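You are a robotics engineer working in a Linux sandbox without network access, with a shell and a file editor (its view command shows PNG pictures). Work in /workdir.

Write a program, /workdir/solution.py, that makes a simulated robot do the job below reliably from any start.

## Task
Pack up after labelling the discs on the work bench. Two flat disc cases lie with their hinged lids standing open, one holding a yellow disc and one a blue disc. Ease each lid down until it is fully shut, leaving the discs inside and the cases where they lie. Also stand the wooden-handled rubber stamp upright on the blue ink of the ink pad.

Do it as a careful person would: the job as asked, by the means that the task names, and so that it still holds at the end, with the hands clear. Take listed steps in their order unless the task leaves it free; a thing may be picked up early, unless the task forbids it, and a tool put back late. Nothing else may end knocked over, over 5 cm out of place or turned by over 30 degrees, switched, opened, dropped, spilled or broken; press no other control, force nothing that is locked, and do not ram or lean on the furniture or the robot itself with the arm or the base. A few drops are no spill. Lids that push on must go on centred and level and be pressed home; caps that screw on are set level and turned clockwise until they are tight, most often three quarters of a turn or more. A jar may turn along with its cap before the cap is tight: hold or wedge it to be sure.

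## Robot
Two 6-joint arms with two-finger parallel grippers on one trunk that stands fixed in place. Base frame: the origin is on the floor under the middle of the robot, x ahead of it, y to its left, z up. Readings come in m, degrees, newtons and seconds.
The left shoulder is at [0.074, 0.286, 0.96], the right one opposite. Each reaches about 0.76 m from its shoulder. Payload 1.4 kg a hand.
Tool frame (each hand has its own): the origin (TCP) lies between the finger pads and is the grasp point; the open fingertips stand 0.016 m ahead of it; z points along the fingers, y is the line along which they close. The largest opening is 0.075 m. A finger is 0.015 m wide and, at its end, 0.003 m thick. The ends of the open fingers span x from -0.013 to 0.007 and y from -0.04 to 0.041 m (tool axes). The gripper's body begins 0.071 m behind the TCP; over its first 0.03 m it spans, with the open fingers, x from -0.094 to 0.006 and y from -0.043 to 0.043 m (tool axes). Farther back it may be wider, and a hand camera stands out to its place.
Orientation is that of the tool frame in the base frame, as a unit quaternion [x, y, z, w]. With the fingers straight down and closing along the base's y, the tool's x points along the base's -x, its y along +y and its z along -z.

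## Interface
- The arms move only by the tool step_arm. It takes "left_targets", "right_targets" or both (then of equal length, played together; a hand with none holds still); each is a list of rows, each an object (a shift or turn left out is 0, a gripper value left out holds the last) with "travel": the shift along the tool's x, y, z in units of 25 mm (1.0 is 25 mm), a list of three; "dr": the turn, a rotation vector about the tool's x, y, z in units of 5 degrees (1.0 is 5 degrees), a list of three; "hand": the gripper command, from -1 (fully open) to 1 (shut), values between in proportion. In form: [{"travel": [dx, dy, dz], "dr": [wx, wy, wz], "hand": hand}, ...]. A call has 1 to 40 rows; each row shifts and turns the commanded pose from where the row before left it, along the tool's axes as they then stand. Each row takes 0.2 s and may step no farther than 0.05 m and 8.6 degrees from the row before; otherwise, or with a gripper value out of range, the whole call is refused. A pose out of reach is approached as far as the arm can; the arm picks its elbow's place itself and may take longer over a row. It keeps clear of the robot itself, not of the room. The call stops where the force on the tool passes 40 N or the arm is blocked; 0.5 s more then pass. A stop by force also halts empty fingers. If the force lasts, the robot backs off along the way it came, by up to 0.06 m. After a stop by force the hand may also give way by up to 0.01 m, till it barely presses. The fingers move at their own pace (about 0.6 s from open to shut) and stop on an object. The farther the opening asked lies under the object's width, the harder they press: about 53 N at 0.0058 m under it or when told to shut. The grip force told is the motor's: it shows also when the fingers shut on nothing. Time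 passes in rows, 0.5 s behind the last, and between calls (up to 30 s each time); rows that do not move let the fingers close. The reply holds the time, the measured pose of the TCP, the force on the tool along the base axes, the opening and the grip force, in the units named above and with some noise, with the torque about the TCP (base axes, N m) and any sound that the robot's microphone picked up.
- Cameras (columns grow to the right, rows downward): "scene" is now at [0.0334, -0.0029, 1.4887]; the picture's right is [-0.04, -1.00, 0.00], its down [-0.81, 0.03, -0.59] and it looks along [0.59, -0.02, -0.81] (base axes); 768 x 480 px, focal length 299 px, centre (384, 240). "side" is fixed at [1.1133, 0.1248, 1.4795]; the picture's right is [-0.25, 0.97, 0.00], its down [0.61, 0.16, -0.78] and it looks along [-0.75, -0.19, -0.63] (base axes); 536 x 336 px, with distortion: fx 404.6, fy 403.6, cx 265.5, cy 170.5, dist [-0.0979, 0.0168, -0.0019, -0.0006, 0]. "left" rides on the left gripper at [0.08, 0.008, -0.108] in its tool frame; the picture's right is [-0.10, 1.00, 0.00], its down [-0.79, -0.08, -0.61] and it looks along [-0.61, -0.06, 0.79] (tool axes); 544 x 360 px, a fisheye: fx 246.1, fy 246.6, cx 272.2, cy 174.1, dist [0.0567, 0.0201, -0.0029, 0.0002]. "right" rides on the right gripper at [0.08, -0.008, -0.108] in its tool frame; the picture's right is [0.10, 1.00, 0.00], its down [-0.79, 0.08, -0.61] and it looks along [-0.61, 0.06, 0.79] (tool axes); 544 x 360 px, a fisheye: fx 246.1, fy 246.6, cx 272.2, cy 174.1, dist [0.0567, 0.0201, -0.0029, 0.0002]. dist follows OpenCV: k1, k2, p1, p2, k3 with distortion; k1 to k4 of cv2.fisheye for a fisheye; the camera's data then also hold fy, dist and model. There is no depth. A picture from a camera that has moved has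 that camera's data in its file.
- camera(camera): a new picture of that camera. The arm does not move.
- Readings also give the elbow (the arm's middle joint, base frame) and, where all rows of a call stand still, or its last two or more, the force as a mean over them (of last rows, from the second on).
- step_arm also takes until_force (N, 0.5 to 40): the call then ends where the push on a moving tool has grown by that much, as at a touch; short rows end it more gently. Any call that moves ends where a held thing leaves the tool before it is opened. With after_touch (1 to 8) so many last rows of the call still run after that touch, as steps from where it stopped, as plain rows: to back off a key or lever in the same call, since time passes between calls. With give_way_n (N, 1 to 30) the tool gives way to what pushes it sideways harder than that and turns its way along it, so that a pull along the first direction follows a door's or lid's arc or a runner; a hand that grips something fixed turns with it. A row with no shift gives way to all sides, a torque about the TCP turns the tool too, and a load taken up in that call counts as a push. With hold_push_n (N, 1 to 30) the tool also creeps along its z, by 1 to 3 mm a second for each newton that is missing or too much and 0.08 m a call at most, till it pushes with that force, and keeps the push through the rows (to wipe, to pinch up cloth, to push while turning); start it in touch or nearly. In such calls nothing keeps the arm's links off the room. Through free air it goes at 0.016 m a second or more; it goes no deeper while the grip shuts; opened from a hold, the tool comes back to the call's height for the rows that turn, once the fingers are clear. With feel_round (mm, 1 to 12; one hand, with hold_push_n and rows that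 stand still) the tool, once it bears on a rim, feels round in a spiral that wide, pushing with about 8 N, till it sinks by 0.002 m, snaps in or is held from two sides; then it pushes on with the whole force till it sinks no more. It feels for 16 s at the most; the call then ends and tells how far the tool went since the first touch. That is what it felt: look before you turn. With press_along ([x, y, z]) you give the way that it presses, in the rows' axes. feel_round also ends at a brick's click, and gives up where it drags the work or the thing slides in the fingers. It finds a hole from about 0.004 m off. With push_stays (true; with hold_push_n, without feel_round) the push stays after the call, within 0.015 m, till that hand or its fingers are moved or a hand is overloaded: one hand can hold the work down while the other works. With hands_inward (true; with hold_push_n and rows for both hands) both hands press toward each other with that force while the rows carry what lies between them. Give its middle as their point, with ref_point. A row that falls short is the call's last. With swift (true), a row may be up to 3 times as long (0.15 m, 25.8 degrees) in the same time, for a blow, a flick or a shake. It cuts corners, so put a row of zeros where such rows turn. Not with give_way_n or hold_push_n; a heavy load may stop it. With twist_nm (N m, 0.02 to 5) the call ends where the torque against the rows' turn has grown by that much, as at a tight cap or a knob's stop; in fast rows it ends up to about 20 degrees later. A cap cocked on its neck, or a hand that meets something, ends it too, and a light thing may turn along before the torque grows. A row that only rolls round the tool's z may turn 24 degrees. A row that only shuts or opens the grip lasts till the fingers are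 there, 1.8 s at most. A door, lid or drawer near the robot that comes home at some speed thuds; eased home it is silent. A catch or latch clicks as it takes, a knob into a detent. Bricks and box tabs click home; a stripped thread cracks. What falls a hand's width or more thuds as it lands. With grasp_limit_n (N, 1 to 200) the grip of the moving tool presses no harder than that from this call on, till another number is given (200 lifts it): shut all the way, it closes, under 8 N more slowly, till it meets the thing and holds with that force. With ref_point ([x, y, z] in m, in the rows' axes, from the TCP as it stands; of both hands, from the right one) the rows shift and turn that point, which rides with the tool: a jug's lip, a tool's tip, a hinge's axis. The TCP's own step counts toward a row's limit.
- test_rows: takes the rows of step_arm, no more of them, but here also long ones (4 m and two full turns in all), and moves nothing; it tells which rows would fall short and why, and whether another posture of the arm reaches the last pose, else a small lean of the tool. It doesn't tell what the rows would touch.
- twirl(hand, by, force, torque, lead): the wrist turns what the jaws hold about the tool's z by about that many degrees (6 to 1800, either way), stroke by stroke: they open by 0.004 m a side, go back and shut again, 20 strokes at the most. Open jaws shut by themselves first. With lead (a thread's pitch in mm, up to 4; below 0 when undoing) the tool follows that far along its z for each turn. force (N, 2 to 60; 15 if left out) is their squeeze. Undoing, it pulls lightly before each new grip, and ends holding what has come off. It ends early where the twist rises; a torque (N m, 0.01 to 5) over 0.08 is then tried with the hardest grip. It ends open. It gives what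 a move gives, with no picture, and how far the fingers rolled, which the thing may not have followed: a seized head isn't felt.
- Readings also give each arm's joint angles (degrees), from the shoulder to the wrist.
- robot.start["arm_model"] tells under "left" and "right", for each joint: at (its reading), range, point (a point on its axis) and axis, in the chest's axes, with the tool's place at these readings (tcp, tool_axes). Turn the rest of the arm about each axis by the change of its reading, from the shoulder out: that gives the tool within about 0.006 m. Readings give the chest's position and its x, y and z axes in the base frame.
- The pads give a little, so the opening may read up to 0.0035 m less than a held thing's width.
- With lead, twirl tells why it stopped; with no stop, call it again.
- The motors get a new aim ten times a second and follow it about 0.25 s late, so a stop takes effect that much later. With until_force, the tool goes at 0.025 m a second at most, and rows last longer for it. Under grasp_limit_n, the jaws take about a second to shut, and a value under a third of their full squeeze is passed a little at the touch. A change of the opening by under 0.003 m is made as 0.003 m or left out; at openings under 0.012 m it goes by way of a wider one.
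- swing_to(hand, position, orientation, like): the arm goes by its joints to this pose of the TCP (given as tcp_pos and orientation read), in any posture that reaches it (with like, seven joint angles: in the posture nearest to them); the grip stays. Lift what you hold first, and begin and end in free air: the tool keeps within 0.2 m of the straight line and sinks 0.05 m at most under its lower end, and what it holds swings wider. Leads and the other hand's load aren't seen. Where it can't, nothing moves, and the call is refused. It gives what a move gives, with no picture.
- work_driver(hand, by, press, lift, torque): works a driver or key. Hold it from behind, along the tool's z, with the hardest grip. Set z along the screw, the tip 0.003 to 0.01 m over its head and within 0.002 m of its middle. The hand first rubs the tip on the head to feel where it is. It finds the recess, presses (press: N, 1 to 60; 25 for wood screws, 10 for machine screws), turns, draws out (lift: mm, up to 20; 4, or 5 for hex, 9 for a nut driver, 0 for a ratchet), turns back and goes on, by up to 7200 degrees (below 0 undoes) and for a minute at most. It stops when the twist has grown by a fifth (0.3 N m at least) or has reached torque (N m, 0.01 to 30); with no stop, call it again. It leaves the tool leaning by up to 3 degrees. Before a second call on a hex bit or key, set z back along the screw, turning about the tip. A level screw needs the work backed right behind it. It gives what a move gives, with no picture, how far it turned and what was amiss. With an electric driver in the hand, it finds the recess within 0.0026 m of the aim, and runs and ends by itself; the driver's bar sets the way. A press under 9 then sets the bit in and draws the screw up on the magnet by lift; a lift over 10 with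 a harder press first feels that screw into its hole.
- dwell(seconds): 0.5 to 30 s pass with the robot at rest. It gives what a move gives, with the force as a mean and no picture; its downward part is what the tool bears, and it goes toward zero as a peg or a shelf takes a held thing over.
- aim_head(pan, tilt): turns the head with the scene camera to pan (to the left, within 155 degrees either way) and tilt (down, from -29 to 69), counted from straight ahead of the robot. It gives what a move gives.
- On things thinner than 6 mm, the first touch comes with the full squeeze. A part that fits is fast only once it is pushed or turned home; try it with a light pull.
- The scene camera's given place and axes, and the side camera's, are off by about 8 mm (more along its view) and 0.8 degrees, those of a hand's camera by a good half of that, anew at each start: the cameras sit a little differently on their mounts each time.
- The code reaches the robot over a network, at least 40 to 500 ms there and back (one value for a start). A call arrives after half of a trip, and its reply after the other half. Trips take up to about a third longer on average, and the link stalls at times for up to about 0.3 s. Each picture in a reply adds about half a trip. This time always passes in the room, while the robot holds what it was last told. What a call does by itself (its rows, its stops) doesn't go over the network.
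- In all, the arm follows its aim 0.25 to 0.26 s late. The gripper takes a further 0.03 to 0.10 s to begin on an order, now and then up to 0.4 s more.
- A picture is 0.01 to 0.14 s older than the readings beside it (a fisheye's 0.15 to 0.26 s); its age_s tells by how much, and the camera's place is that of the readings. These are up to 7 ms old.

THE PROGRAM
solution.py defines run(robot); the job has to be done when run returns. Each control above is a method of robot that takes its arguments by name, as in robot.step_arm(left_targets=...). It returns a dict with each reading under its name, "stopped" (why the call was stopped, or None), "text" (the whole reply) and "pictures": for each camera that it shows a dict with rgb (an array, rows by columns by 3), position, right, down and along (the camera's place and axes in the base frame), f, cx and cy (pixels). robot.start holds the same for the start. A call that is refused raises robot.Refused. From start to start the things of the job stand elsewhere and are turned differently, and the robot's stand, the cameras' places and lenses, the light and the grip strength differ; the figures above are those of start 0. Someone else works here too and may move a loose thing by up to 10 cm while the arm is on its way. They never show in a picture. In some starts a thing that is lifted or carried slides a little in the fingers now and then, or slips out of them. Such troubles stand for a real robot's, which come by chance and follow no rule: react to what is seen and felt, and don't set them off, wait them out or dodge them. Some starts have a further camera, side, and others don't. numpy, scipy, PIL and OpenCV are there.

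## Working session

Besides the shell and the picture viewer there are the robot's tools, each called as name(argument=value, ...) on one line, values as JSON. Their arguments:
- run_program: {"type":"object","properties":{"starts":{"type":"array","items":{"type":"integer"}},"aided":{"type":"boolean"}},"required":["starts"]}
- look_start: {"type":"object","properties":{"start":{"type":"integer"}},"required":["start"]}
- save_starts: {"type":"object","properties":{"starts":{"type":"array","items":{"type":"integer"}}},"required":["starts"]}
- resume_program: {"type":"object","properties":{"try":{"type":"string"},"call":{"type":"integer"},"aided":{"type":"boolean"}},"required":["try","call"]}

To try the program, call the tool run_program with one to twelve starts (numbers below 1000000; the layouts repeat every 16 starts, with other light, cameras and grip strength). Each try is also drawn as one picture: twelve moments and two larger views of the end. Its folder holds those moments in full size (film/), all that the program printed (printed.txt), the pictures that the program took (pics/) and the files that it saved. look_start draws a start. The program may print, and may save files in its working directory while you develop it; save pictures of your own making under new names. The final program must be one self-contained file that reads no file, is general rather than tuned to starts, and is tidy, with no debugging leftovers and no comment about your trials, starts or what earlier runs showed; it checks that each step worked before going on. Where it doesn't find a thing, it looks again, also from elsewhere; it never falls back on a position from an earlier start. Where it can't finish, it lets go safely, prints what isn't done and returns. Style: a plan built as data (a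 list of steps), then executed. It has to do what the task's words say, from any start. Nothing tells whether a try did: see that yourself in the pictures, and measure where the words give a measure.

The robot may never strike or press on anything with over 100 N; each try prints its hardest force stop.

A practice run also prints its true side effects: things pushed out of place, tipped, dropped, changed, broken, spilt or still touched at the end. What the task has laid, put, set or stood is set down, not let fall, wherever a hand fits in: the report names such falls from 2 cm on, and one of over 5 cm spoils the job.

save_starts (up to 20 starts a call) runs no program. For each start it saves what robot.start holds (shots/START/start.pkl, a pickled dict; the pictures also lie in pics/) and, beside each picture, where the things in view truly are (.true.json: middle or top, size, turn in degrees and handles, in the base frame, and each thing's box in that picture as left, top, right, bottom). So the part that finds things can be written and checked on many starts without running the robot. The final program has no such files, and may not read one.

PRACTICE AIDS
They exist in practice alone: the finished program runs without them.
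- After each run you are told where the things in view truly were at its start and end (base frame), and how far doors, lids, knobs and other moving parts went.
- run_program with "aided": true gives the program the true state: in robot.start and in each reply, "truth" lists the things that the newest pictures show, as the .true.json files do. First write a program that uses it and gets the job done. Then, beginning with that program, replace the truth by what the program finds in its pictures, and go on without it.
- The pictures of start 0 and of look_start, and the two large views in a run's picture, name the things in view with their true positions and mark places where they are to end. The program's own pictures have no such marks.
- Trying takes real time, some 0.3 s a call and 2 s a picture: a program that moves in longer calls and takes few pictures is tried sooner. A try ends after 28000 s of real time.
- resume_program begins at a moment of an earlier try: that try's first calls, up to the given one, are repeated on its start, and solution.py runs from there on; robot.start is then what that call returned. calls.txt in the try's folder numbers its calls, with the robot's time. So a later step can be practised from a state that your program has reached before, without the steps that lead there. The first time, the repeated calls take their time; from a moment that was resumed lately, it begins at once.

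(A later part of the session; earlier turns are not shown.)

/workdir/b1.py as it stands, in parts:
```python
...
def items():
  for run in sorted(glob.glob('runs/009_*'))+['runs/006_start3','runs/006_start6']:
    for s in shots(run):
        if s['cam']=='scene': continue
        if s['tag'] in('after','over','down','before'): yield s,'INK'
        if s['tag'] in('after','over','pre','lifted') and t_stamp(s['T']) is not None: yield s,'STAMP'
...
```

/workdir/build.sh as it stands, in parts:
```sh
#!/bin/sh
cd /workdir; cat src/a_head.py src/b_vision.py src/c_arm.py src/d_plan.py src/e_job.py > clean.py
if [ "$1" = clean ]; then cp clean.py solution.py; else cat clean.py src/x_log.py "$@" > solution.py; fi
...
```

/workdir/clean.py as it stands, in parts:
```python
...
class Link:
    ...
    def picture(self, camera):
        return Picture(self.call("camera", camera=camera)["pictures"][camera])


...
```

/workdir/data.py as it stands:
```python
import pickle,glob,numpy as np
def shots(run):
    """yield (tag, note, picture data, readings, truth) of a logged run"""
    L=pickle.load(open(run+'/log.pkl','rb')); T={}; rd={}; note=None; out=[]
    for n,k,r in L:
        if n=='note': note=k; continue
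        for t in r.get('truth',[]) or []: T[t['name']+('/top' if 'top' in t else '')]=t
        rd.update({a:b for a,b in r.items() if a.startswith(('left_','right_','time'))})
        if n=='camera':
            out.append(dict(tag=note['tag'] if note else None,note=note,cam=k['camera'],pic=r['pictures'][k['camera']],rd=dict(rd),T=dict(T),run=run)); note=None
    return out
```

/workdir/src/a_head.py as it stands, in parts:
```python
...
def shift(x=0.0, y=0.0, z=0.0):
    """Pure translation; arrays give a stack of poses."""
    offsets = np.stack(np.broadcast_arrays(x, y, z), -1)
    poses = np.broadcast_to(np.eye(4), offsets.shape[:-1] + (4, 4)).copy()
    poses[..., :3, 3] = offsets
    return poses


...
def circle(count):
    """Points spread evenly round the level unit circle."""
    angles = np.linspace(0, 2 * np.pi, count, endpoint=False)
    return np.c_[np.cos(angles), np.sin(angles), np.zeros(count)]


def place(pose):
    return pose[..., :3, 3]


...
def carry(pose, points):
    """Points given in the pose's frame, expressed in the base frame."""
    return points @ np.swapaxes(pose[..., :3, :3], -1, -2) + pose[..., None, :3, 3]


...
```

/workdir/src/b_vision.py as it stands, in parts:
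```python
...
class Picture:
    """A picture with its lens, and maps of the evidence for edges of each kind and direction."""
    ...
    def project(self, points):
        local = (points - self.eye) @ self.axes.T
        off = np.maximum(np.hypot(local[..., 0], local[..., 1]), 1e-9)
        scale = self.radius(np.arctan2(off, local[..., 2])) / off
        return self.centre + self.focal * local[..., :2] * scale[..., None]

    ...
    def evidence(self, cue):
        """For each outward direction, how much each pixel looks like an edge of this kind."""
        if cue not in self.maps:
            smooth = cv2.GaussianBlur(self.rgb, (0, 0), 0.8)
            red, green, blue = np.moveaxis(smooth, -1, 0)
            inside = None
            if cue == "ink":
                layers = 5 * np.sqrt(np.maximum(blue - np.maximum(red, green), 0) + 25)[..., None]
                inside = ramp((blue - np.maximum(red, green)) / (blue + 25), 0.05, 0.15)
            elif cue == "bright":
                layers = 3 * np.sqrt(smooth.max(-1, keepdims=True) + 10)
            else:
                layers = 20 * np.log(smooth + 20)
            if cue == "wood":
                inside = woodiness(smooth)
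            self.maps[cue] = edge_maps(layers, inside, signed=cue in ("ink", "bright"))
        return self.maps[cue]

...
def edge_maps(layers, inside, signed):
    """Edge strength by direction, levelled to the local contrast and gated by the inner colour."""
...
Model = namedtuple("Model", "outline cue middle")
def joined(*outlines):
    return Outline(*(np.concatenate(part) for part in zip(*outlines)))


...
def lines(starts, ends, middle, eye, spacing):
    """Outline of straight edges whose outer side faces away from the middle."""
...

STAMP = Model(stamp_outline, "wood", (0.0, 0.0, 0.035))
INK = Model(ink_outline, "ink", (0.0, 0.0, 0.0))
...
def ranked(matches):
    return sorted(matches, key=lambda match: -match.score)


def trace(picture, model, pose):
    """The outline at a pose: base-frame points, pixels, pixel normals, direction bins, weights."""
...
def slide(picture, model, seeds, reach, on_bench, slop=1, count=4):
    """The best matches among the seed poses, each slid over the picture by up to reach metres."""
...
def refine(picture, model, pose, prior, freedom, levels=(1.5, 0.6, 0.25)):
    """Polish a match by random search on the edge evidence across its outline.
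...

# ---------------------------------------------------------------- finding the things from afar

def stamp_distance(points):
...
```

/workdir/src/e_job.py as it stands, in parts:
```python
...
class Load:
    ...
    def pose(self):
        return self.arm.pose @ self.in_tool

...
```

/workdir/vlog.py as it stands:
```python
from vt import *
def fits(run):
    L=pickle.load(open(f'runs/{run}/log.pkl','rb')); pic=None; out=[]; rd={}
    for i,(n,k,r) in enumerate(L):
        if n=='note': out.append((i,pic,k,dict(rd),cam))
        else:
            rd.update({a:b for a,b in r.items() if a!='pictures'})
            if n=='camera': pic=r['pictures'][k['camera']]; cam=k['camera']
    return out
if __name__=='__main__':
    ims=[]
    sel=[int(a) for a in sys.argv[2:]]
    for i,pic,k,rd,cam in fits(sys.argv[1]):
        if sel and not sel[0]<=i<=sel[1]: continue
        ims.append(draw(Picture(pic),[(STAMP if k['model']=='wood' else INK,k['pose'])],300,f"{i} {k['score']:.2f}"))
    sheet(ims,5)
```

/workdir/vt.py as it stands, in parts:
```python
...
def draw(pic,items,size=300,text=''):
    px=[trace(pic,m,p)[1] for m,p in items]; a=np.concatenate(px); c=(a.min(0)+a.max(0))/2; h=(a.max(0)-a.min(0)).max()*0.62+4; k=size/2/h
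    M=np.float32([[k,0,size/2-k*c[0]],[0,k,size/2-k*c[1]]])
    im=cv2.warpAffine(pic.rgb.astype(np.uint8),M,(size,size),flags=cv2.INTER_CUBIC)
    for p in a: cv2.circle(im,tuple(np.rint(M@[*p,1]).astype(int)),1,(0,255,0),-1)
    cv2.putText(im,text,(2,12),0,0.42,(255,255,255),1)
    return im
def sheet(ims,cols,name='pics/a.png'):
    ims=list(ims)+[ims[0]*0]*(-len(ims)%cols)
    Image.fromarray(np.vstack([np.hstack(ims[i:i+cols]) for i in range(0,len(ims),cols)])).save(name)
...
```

View /workdir/pics/a.png

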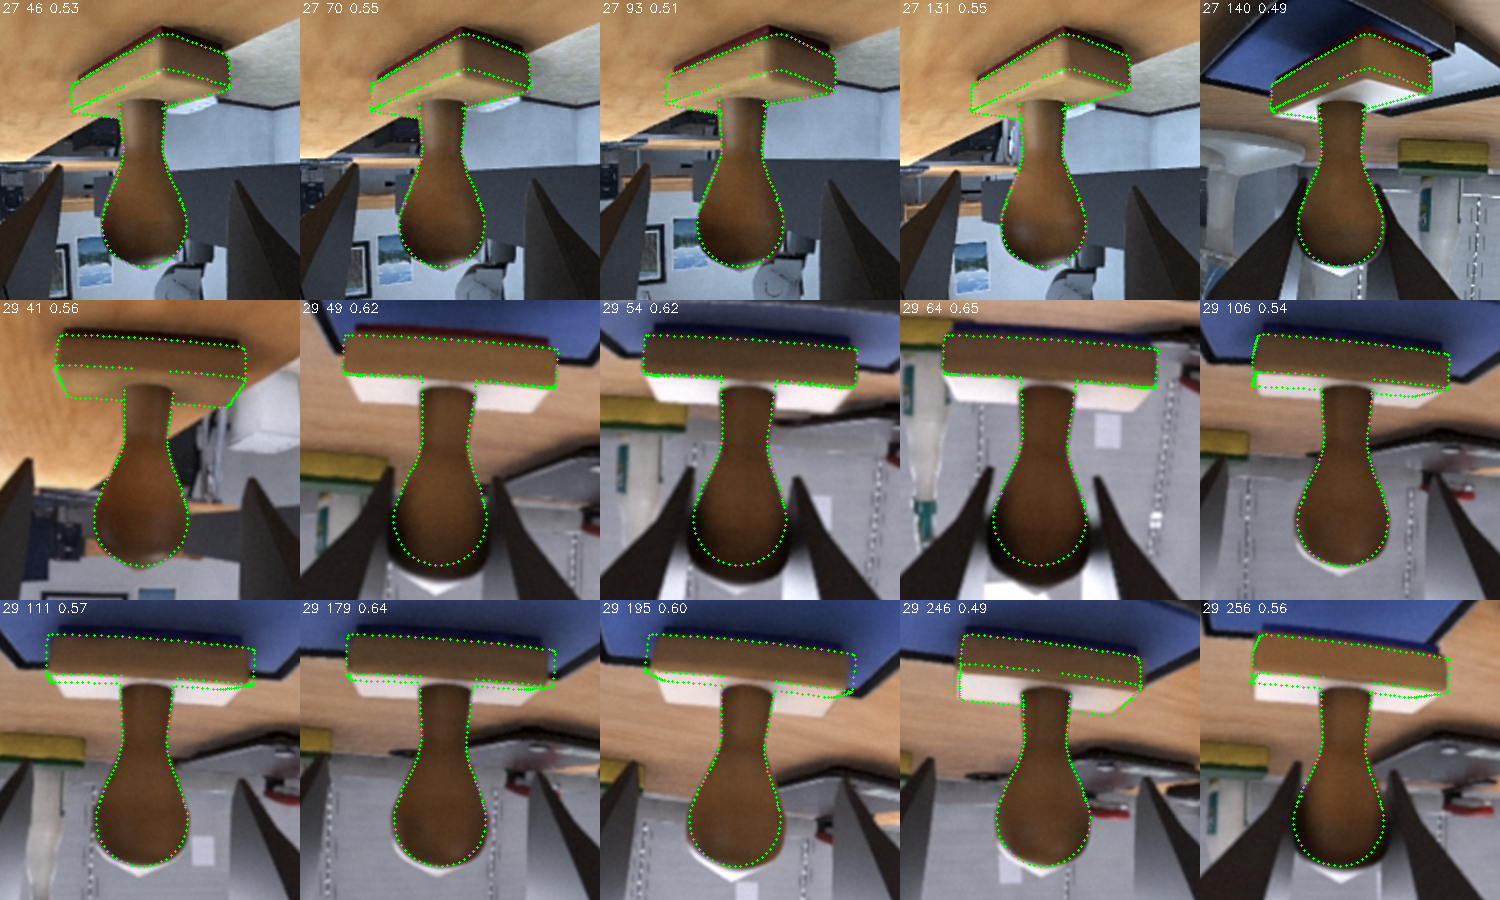

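```bash
cd /workdir && python3 - <<'E'
from vlog import *
for run,rng in (('014_start27',list(range(46,51))+list(range(93,99))+list(range(131,136))),('014_start25',range(44,50))):
    L=pickle.load(open(f'runs/{run}/log.pkl','rb'))
    for i in rng:
        n,k,r=L[i]
        if n=='step_arm':
            st=[t for t in r.get('truth',[]) if t['name']=='rubber stamp']
            print(i,len(k.get('right_targets',[])),r['time_s'],1000*np.array(r['right_tcp_pos']),r['right_finger_gap'],r['right_finger_force'],r['right_force'],r.get('stopped'),r.get('heard'),st and (st[0]['centre'],st[0]['tilt']), list(r.get('pictures',{})))
    print()
ims=[]
for s in (0,1,2,3,100,101):
    st=pickle.load(open(f'shots/{s}/start.pkl','rb'))
    ims.append(st['pictures']['right' if s%2 else 'left']['rgb'])
sheet(ims,3)
E
```

```text
47 4 105.1 [276.1  18.3 818.1] 0.0281 29.4 [0.3, 0.5, 0.8] None None ([0.284, -0.008, 0.799], 0) []
48 5 108.1 [273.7  16.5 844.3] 0.001 0.0 [0.8, 0.5, 0.0] stopped in row 5 (right hand): the held thing left the tool; the commanded pose is now the measured one None ([0.285, -0.006, 0.799], 0) []
49 8 110.5 [296.8 -40.4 902.5] 0.001 0.0 [-1.0, 0.9, -2.5] None None ([0.285, -0.006, 0.799], 0) []
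50 32 117.8 [ 242.6 -450.2 1020.2] 0.001 0.1 [2.5, -1.0, 1.4] None None ([0.285, -0.006, 0.799], 0) []
94 4 194.9 [276.9  24.4 815.2] 0.0277 28.8 [0.0, -0.3, 0.9] None None ([0.285, -0.002, 0.799], 0) []
95 6 196.9 [273.   21.1 841.5] 0.0277 29.2 [3.3, 0.2, -3.8] None None ([0.28, -0.005, 0.825], 1) []
96 2 198.6 [277.6  25.2 849.1] 0.0099 0.2 [3.6, 1.2, -1.4] stopped in row 2 (right hand): the held thing left the tool; the commanded pose is now the measured one None ([0.293, 0.003, 0.799], 0) []
97 2 199.8 [279.   26.2 849.1] 0.0 35.8 [0.0, -0.1, 1.7] None None ([0.293, 0.003, 0.799], 0) []
98 2 201.1 [279.4  26.  847.4] 0.0 36.4 [0.0, -0.8, 1.9] None None ([0.293, 0.003, 0.799], 0) []
132 4 263.1 [285.7  31.8 819.1] 0.0281 28.2 [1.2, 1.0, 0.6] None None ([0.295, 0.004, 0.799], 1) []
133 5 264.9 [282.8  28.6 842.4] 0.0281 28.1 [-1.3, -0.1, -2.9] None None ([0.291, 0.002, 0.823], 2) []
134 3 266.4 [287.   31.2 851.1] 0.0281 28.2 [-1.6, -1.5, -2.9] None None ([0.295, 0.005, 0.831], 2) []
135 34 274.0 [651.2 -54.9 855. ] 0.0281 28.1 [-10.0, -5.5, -0.3] None None ([0.637, -0.056, 0.829], 3) []

45 4 102.5 [389.8   2.5 815.4] 0.0301 28.7 [0.2, -0.9, 1.4] None None ([0.395, 0.007, 0.799], 0) []
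46 6 105.1 [385.8  -1.  838.2] 0.0297 29.1 [0.6, 0.9, -3.4] None None ([0.39, 0.004, 0.811], 5) []
47 3 106.6 [390.1   2.  847.4] 0.0297 29.2 [-0.2, 0.3, -3.4] None None ([0.394, 0.007, 0.82], 5) []
48 20 109.4 [462.6 -11.2 851.6] 0.0 15.9 [1.0, 0.6, 0.3] stopped in row 6 (right hand): the held thing left the tool; the commanded pose is now the measured one None ([0.472, 0.017, 0.776], 89) []
49 8 111.9 [429.9 -63.7 908.9] 0.0 15.2 [3.3, 2.2, -0.2] None None ([0.472, 0.017, 0.776], 89) []
```

View /workdir/pics/a.png

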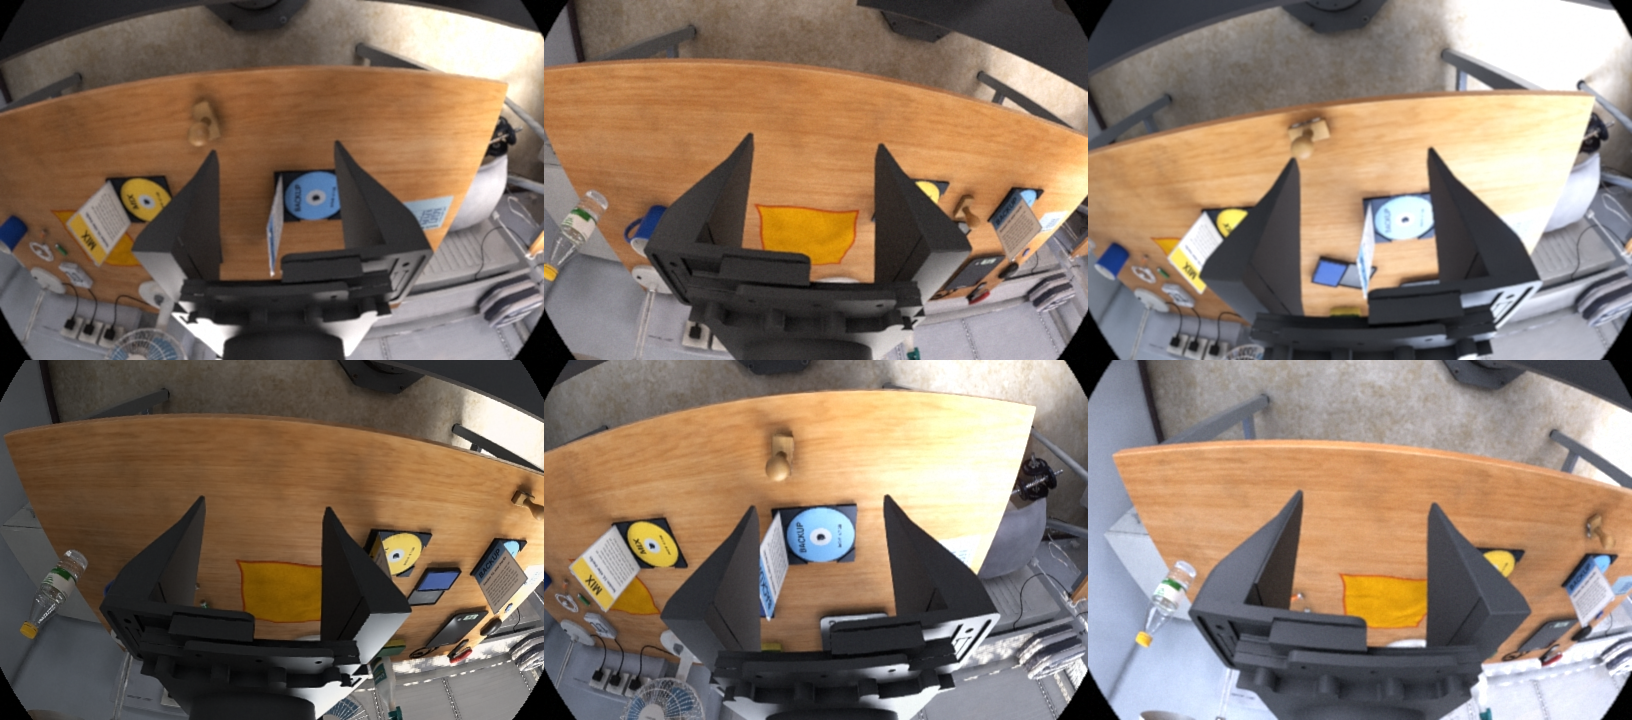

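```bash
cd /workdir && cat > fing.py <<'E'
from vt import *
import os
def hands():
    out=[]
    for d in sorted(glob.glob('shots/*/start.pkl'),key=lambda p:int(p.split('/')[1])):
        st=pickle.load(open(d,'rb'))
        for side in('left','right'):
            P=shift(*st[side+'_tcp_pos']); P[:3,:3]=Rotation.from_quat(st[side+'_orientation']).as_matrix()
            out.append((d.split('/')[1],side,st['pictures'][side],P,st[side+'_finger_gap']))
    return out
if __name__=='__main__':
    H=hands(); print(len(H))
    ims=[]
    for name,side,pd,P,gap in [H[i] for i in (1,3,7,0)]:
        pic=Picture(pd); print(name,side,gap,1000*carry(np.linalg.inv(P),pic.eye[None])[0],pic.focal,pic.centre)
        k=5; x0,y0=150,115
        im=cv2.resize((255*(pic.rgb/255)**0.6).astype(np.uint8)[y0:y0+130,x0:x0+250],None,fx=k,fy=k,interpolation=cv2.INTER_CUBIC)
        for s in(-1,1):
            for z in (0.016,0,-0.016,-0.032):
                for x in (0.007,0,-0.013):
                    p=pic.project(carry(P,np.array([[x,s*0.0375,z]])))[0]
                    cv2.circle(im,tuple(np.rint((p-(x0,y0)+0.5)*k).astype(int)),3,(0,255,0) if x>0 else (255,0,0) if x==0 else (0,0,255),-1)
        ims.append(cv2.resize(im,None,fx=0.7,fy=0.7,interpolation=cv2.INTER_AREA))
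    sheet(ims,2)
E
python3 fing.py
```

```text
112
0 right 0.0751 [  80.2   -7.6 -107.2] [246.1 246.6] [272.2 174.1]
1 right 0.0749 [  80.1   -7.8 -107.1] [246.1 246.6] [272.2 174.1]
3 right 0.0749 [  79.8   -7.5 -107.3] [246.1 246.6] [272.2 174.1]
0 left 0.0751 [  79.4    7.1 -108.3] [246.1 246.6] [272.2 174.1]
```

View /workdir/pics/a.png

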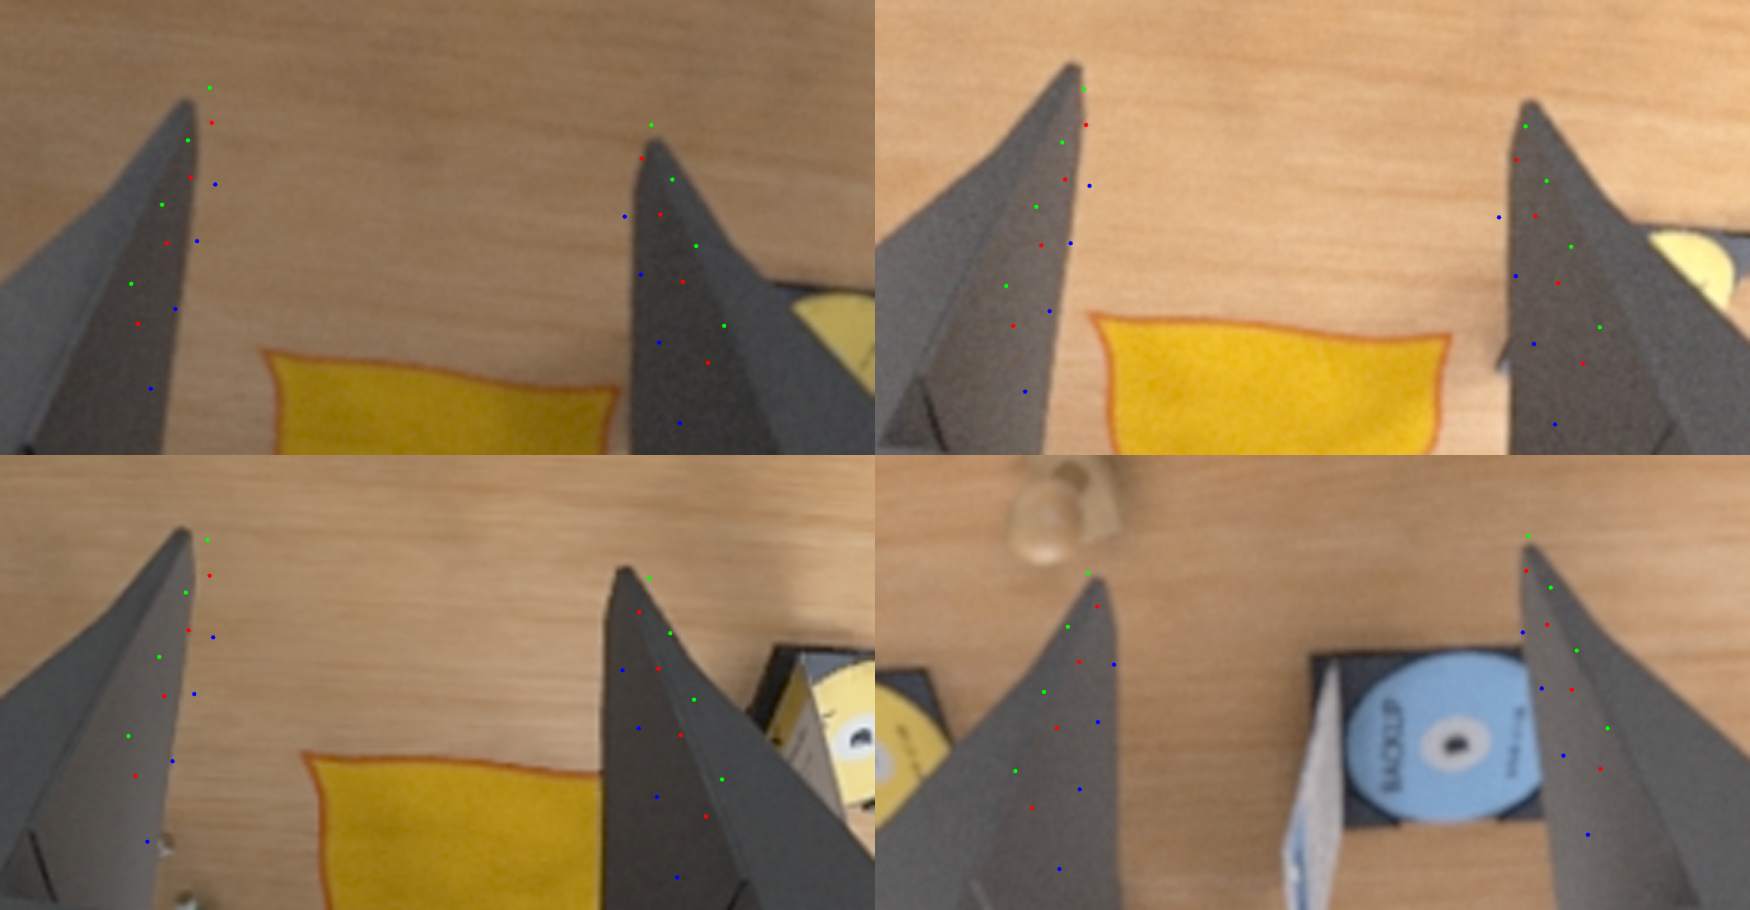

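```bash
cd /workdir && cat > fing2.py <<'E'
from fing import *
from scipy.optimize import least_squares
from multiprocessing import Pool
H=hands()
# polyline (x, t, z): inner far edge -> tip -> outer edge
def poly(q):
    return np.array([(q[0],0,-0.03),(q[1],0,0.014),(q[2],0.0005,0.016),(0.007,q[3],0.014),(0.007,q[4],q[5]),(0.007,q[6],-0.03)])
def outline(q,eye,gap=0.075):
    parts=[]
    for s in(-1,1):
        c=poly(q)*(1,s,1)+(0,s*gap/2,0)
        parts.append(lines(c[:-1],c[1:],np.array([0,s*(gap/2+0.004),-0.02]),eye,0.002))
    return joined(*parts)
q=np.array([-0.025,-0.005,0.006,0.003,0.006,-0.006,0.017])
def prep(i):
    name,side,pd,P,gap=H[i]; pic=Picture(pd)
    g=cv2.GaussianBlur(pic.rgb,(0,0),0.8)
    pic.maps['dark']=edge_maps(-3*np.sqrt(g.max(-1,keepdims=True)+10),None,True)
    return pic
def fit(a):
    i,q=a; name,side,pd,P,gap=H[i]; pic=prep(i)
    M=Model(lambda eye:outline(q,eye),'dark',(0,0,0))
    sight=(place(P)-pic.eye); sight/=np.linalg.norm(sight)
    ms=[refine(pic,M,m.pose,P,(0.008,0.008,0.008,0.5,0.5,0.5)) for m in slide(pic,M,[shift(*d*sight)@P for d in np.arange(-0.018,0.019,0.003)],0.012,False,count=3)]
    m=ranked(ms)[0]
    # edge points
    pts,px,nr,bins,w=trace(pic,M,m.pose); off=np.arange(-4,4.01,0.25)
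    g=cv2.GaussianBlur(pic.rgb.max(-1),(0,0),0.7)
    u,v=np.moveaxis(px[:,None]+off[:,None]*nr[:,None],-1,0)
    pr=cv2.remap(np.sqrt(g),u.astype(np.float32),v.astype(np.float32),cv2.INTER_CUBIC); d=np.gradient(pr,axis=1)
    k=d.argmax(1); ok=(d.max(1)>0.15)&(k>0)&(k<len(off)-1)
    return m,(px+off[k][:,None]*nr)[ok]
def resid(q,i,pose,e):
    pic=PICS[i]; out=[]
    segs=[]
    for s in(-1,1):
        c=poly(q)*(1,s,1)+(0,s*0.0375,0); c=np.concatenate([np.linspace(a,b,4)[:-1] for a,b in zip(c[:-1],c[1:])]+[c[-1:]])
        p=pic.project(carry(pose,c)); segs.append(np.stack([p[:-1],p[1:]],1))
    S=np.concatenate(segs); a=S[:,0]; b=S[:,1]-a
    t=np.clip(((e[:,None]-a)*b).sum(-1)/(b*b).sum(-1),0,1); D=e[:,None]-a-t[...,None]*b
    return np.linalg.norm(D,axis=-1).min(1)
PICS=[Picture(h[2]) for h in H]
if __name__=='__main__':
  for it in range(4):
    with Pool(2) as p: R=p.map(fit,[(i,q) for i in range(len(H))])
    D=np.array([place(np.linalg.inv(H[i][3])@R[i][0].pose) for i in range(len(H))]); sc=np.array([r[0].score for r in R])
    print(it,'mean L',1000*D[0::2].mean(0),'R',1000*D[1::2].mean(0),'std',1000*D.std(0),'score',np.round(np.percentile(sc,[0,5,50]),2).tolist())
    mean=D.mean(0)*(1,0,1)
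    poses=[R[i][0].pose@shift(*-mean) for i in range(len(H))]
    sel=range(0,len(H),3)
    r=least_squares(lambda q:np.concatenate([resid(q,i,poses[i],R[i][1]) for i in sel]),q,x_scale=0.001,loss='soft_l1',f_scale=0.5,max_nfev=15)
    q=r.x; print(np.round(q*1000,1).tolist(),np.median(np.abs(r.fun)))
  sight=np.array([-0.595,0,0.803]); print('along view std',1000*(D@sight).std(),'max',1000*np.abs(D@sight).max(),'across',1000*(D@[0.803,0,0.595]).std(),1000*np.abs(D).max(0))
  M=Model(lambda eye:outline(q,eye),'dark',(0,0,0))
  sheet([draw(PICS[i],[(M,poses[i])],400,f'{H[i][0]} {sc[i]:.2f}') for i in np.argsort(sc)[[0,1,2,3,4,30,60,90]]],4)
E
time python3 fing2.py
```

```text
0 mean L [-2.4 -1.1  2.6] R [-1.8 -0.8  3.5] std [4.3 2.9 4.2] score [0.55, 0.59, 0.65]
[-36.2, -7.3, 6.4, 2.2, 7.2, -11.5, 15.5] 0.414440842952782
1 mean L [-0.7 -0.9  0.2] R [ 0.1 -0.9  0.4] std [4.2 2.9 4. ] score [0.69, 0.72, 0.83]
[-37.1, -7.1, 6.2, 2.3, 7.1, -11.9, 14.9] 0.2805595656399318
2 mean L [-0.5 -0.9  0.1] R [ 0.3 -0.9  0.4] std [4.2 2.9 4. ] score [0.69, 0.73, 0.83]
[-37.4, -7.1, 6.2, 2.4, 7.0, -11.8, 14.7] 0.27113653624552725
3 mean L [-0.4 -0.9  0.1] R [ 0.3 -0.9  0.4] std [4.2 2.9 4. ] score [0.69, 0.73, 0.83]
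[-37.4, -7.1, 6.2, 2.4, 7.1, -12.2, 14.6] 0.2644282700739364
along view std 4.920716040001043 max 10.617486369317579 across 3.149032778668089 [10.5  7.8  9.5]
real	0m37.705s
user	1m0.239s
sys	0m10.121s
```

View /workdir/pics/a.png

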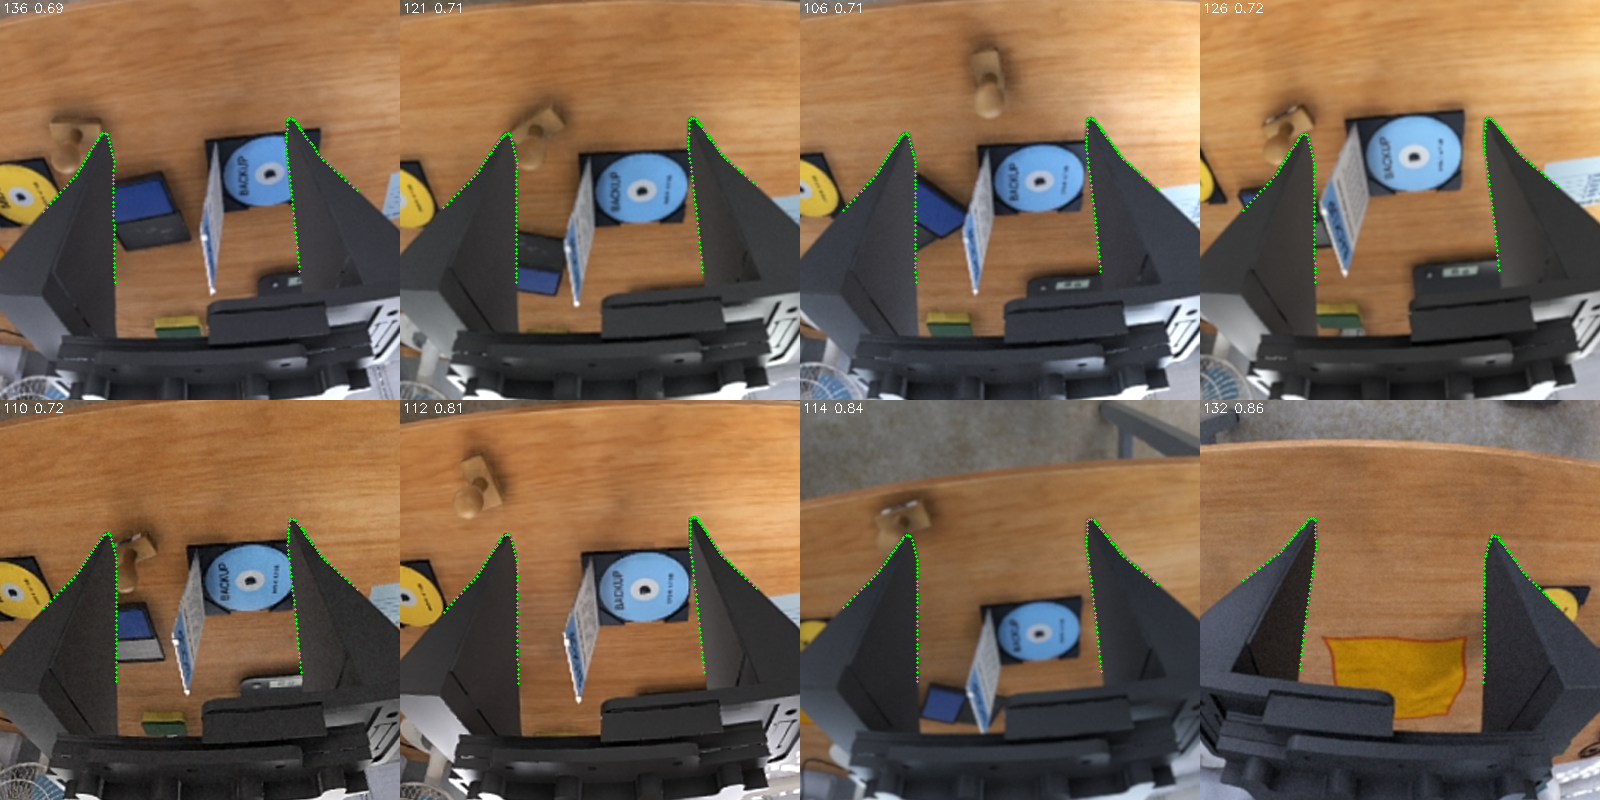

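```bash
cd /workdir && ls runs/014_start29/pics | head -8; python3 - <<'E'
p='src/b_vision.py'; s=open(p).read()
s=s.replace('''            elif cue == "bright":
                layers = 3 * np.sqrt(smooth.max(-1, keepdims=True) + 10)
''','''            elif cue in ("bright", "dark"):
                layers = (3 if cue == "bright" else -3) * np.sqrt(smooth.max(-1, keepdims=True) + 10)
''')
s=s.replace('''signed=cue in ("ink", "bright"))''','''signed=cue in ("ink", "bright", "dark"))''')
s=s.replace('''STAMP = Model(stamp_outline''','''# The silhouette of a finger in the tool frame, y counted outward from its pad.
FINGER = np.array([(-0.0374, 0.0, -0.03), (-0.0071, 0.0, 0.014), (0.0062, 0.0005, 0.016),
                   (0.007, 0.0024, 0.014), (0.007, 0.0071, -0.012), (0.007, 0.0146, -0.03)])


def fingers_outline(eye, gap):
    fingers = [(FINGER + (0, gap / 2, 0)) * (1, side, 1) for side in (-1, 1)]
    return joined(*(lines(finger[:-1], finger[1:], finger.mean(0), eye, 0.002) for finger in fingers))


STAMP = Model(stamp_outline''')
s=s.replace('''# ---------------------------------------------------------------- finding the things from afar
''','''def search_fingers(picture, tool, gap):
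    """Where a hand's camera sees its own fingers."""
    model = Model(partial(fingers_outline, gap=gap), "dark", (0.0, 0.0, 0.0))
    sight = (place(tool) - picture.eye) / np.linalg.norm(place(tool) - picture.eye)
    seeds = [shift(*depth * sight) @ tool for depth in np.linspace(-0.018, 0.018, 13)]
    return ranked(refine(picture, model, match.pose, tool, (0.008, 0.008, 0.008, 0.5, 0.5, 0.5))
                  for match in slide(picture, model, seeds, 0.012, False, count=3))[0]


# ---------------------------------------------------------------- finding the things from afar
''')
open(p,'w').write(s)
E
cat > hb.py <<'E'
# hand-picture episodes from logged runs
from vt import *
def tool(rd,side):
    P=shift(*rd[side+'_tcp_pos']); P[:3,:3]=Rotation.from_quat(rd[side+'_orientation']).as_matrix(); return P
def load(run):
    L=pickle.load(open(f'runs/{run}/log.pkl','rb')); st=L[0][2]; cal={}
    for side in('left','right'):
        P=tool(st,side); m=search_fingers(Picture(st['pictures'][side]),P,st[side+'_finger_gap']); cal[side]=-place(np.linalg.inv(P)@m.pose)
    rd={}; out=[]; T={}
    for i,(n,k,r) in enumerate(L):
        if n=='note':
            if k.get('tag')=='fit': cur.setdefault('fits',[]).append(k)
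            continue
        rd.update({a:b for a,b in r.items() if a!='pictures'})
        for t in r.get('truth') or []: T[t['name']+('/top' if 'top' in t else '')]=t
        if n=='camera' and k['camera'] in('left','right'):
            side=k['camera']; pd=dict(r['pictures'][side]); P=tool(rd,side); pd['position']=np.array(pd['position'])+P[:3,:3]@cal[side]
            cur=dict(run=run,i=i,side=side,pd=pd,P=P,gap=rd[side+'_finger_gap'],T=dict(T),cal=P[:3,:3]@cal[side]); out.append(cur)
    return [o for o in out if o.get('fits')],cal
if __name__=='__main__':
    D=[]
    for d in sorted(glob.glob('runs/01[34]_*')):
        o,cal=load(d[5:]); D+=o; print(d,len(o),1000*cal['right'],1000*cal['left'])
    pickle.dump(D,open('hb.pkl','wb'))
E
python3 hb.py
```

```text
000_left.json
000_left.png
000_right.json
000_right.png
000_scene.json
000_scene.png
000_side.json
000_side.png
runs/013_start0 7 [-0.2  1.4  3.4] [ 4.9 -0.3 -7.3]
runs/013_start1 12 [-3.9  0.7 -3. ] [ 1.7  2.8 -2.1]
runs/013_start2 21 [-1.6 -4.7 -6.9] [-0.8 -0.1  9.2]
runs/013_start4 10 [-9.3 -0.4  3.8] [ 9.4  3.7 -5.2]
runs/013_start5 5 [ 6.4 -2.3 -0.9] [ 1.4  3.8 -2.4]
runs/013_start6 8 [ 0.8  0.7 -7.6] [-2.3 -3.2  9. ]
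runs/014_start23 9 [ 6.1 -0.7 -6.3] [ 6.7 -2.8 -0.6]
runs/014_start24 5 [-1.4  4.3 -2.5] [-7.9  2.9  6.5]
runs/014_start25 4 [-7.3  1.7  4.9] [11.   0.5 -8. ]
runs/014_start26 6 [2.8 2.6 5.5] [-4.2 -1.8  7.3]
runs/014_start27 24 [  7.1   0.4 -11.2] [-1.1 -0.4  1.7]
runs/014_start28 7 [ -3.    1.2 -10.1] [-3.4 -3.6  1. ]
runs/014_start29 39 [-0.1  2.1  3.2] [-0.4  0.8  6.7]
runs/014_start30 8 [ 1.8  1.5 -0.6] [ 0.1 -0.4 -1.2]
runs/014_start31 11 [-2.8  0.   0. ] [ 1.1 -2.  -3.2]
```

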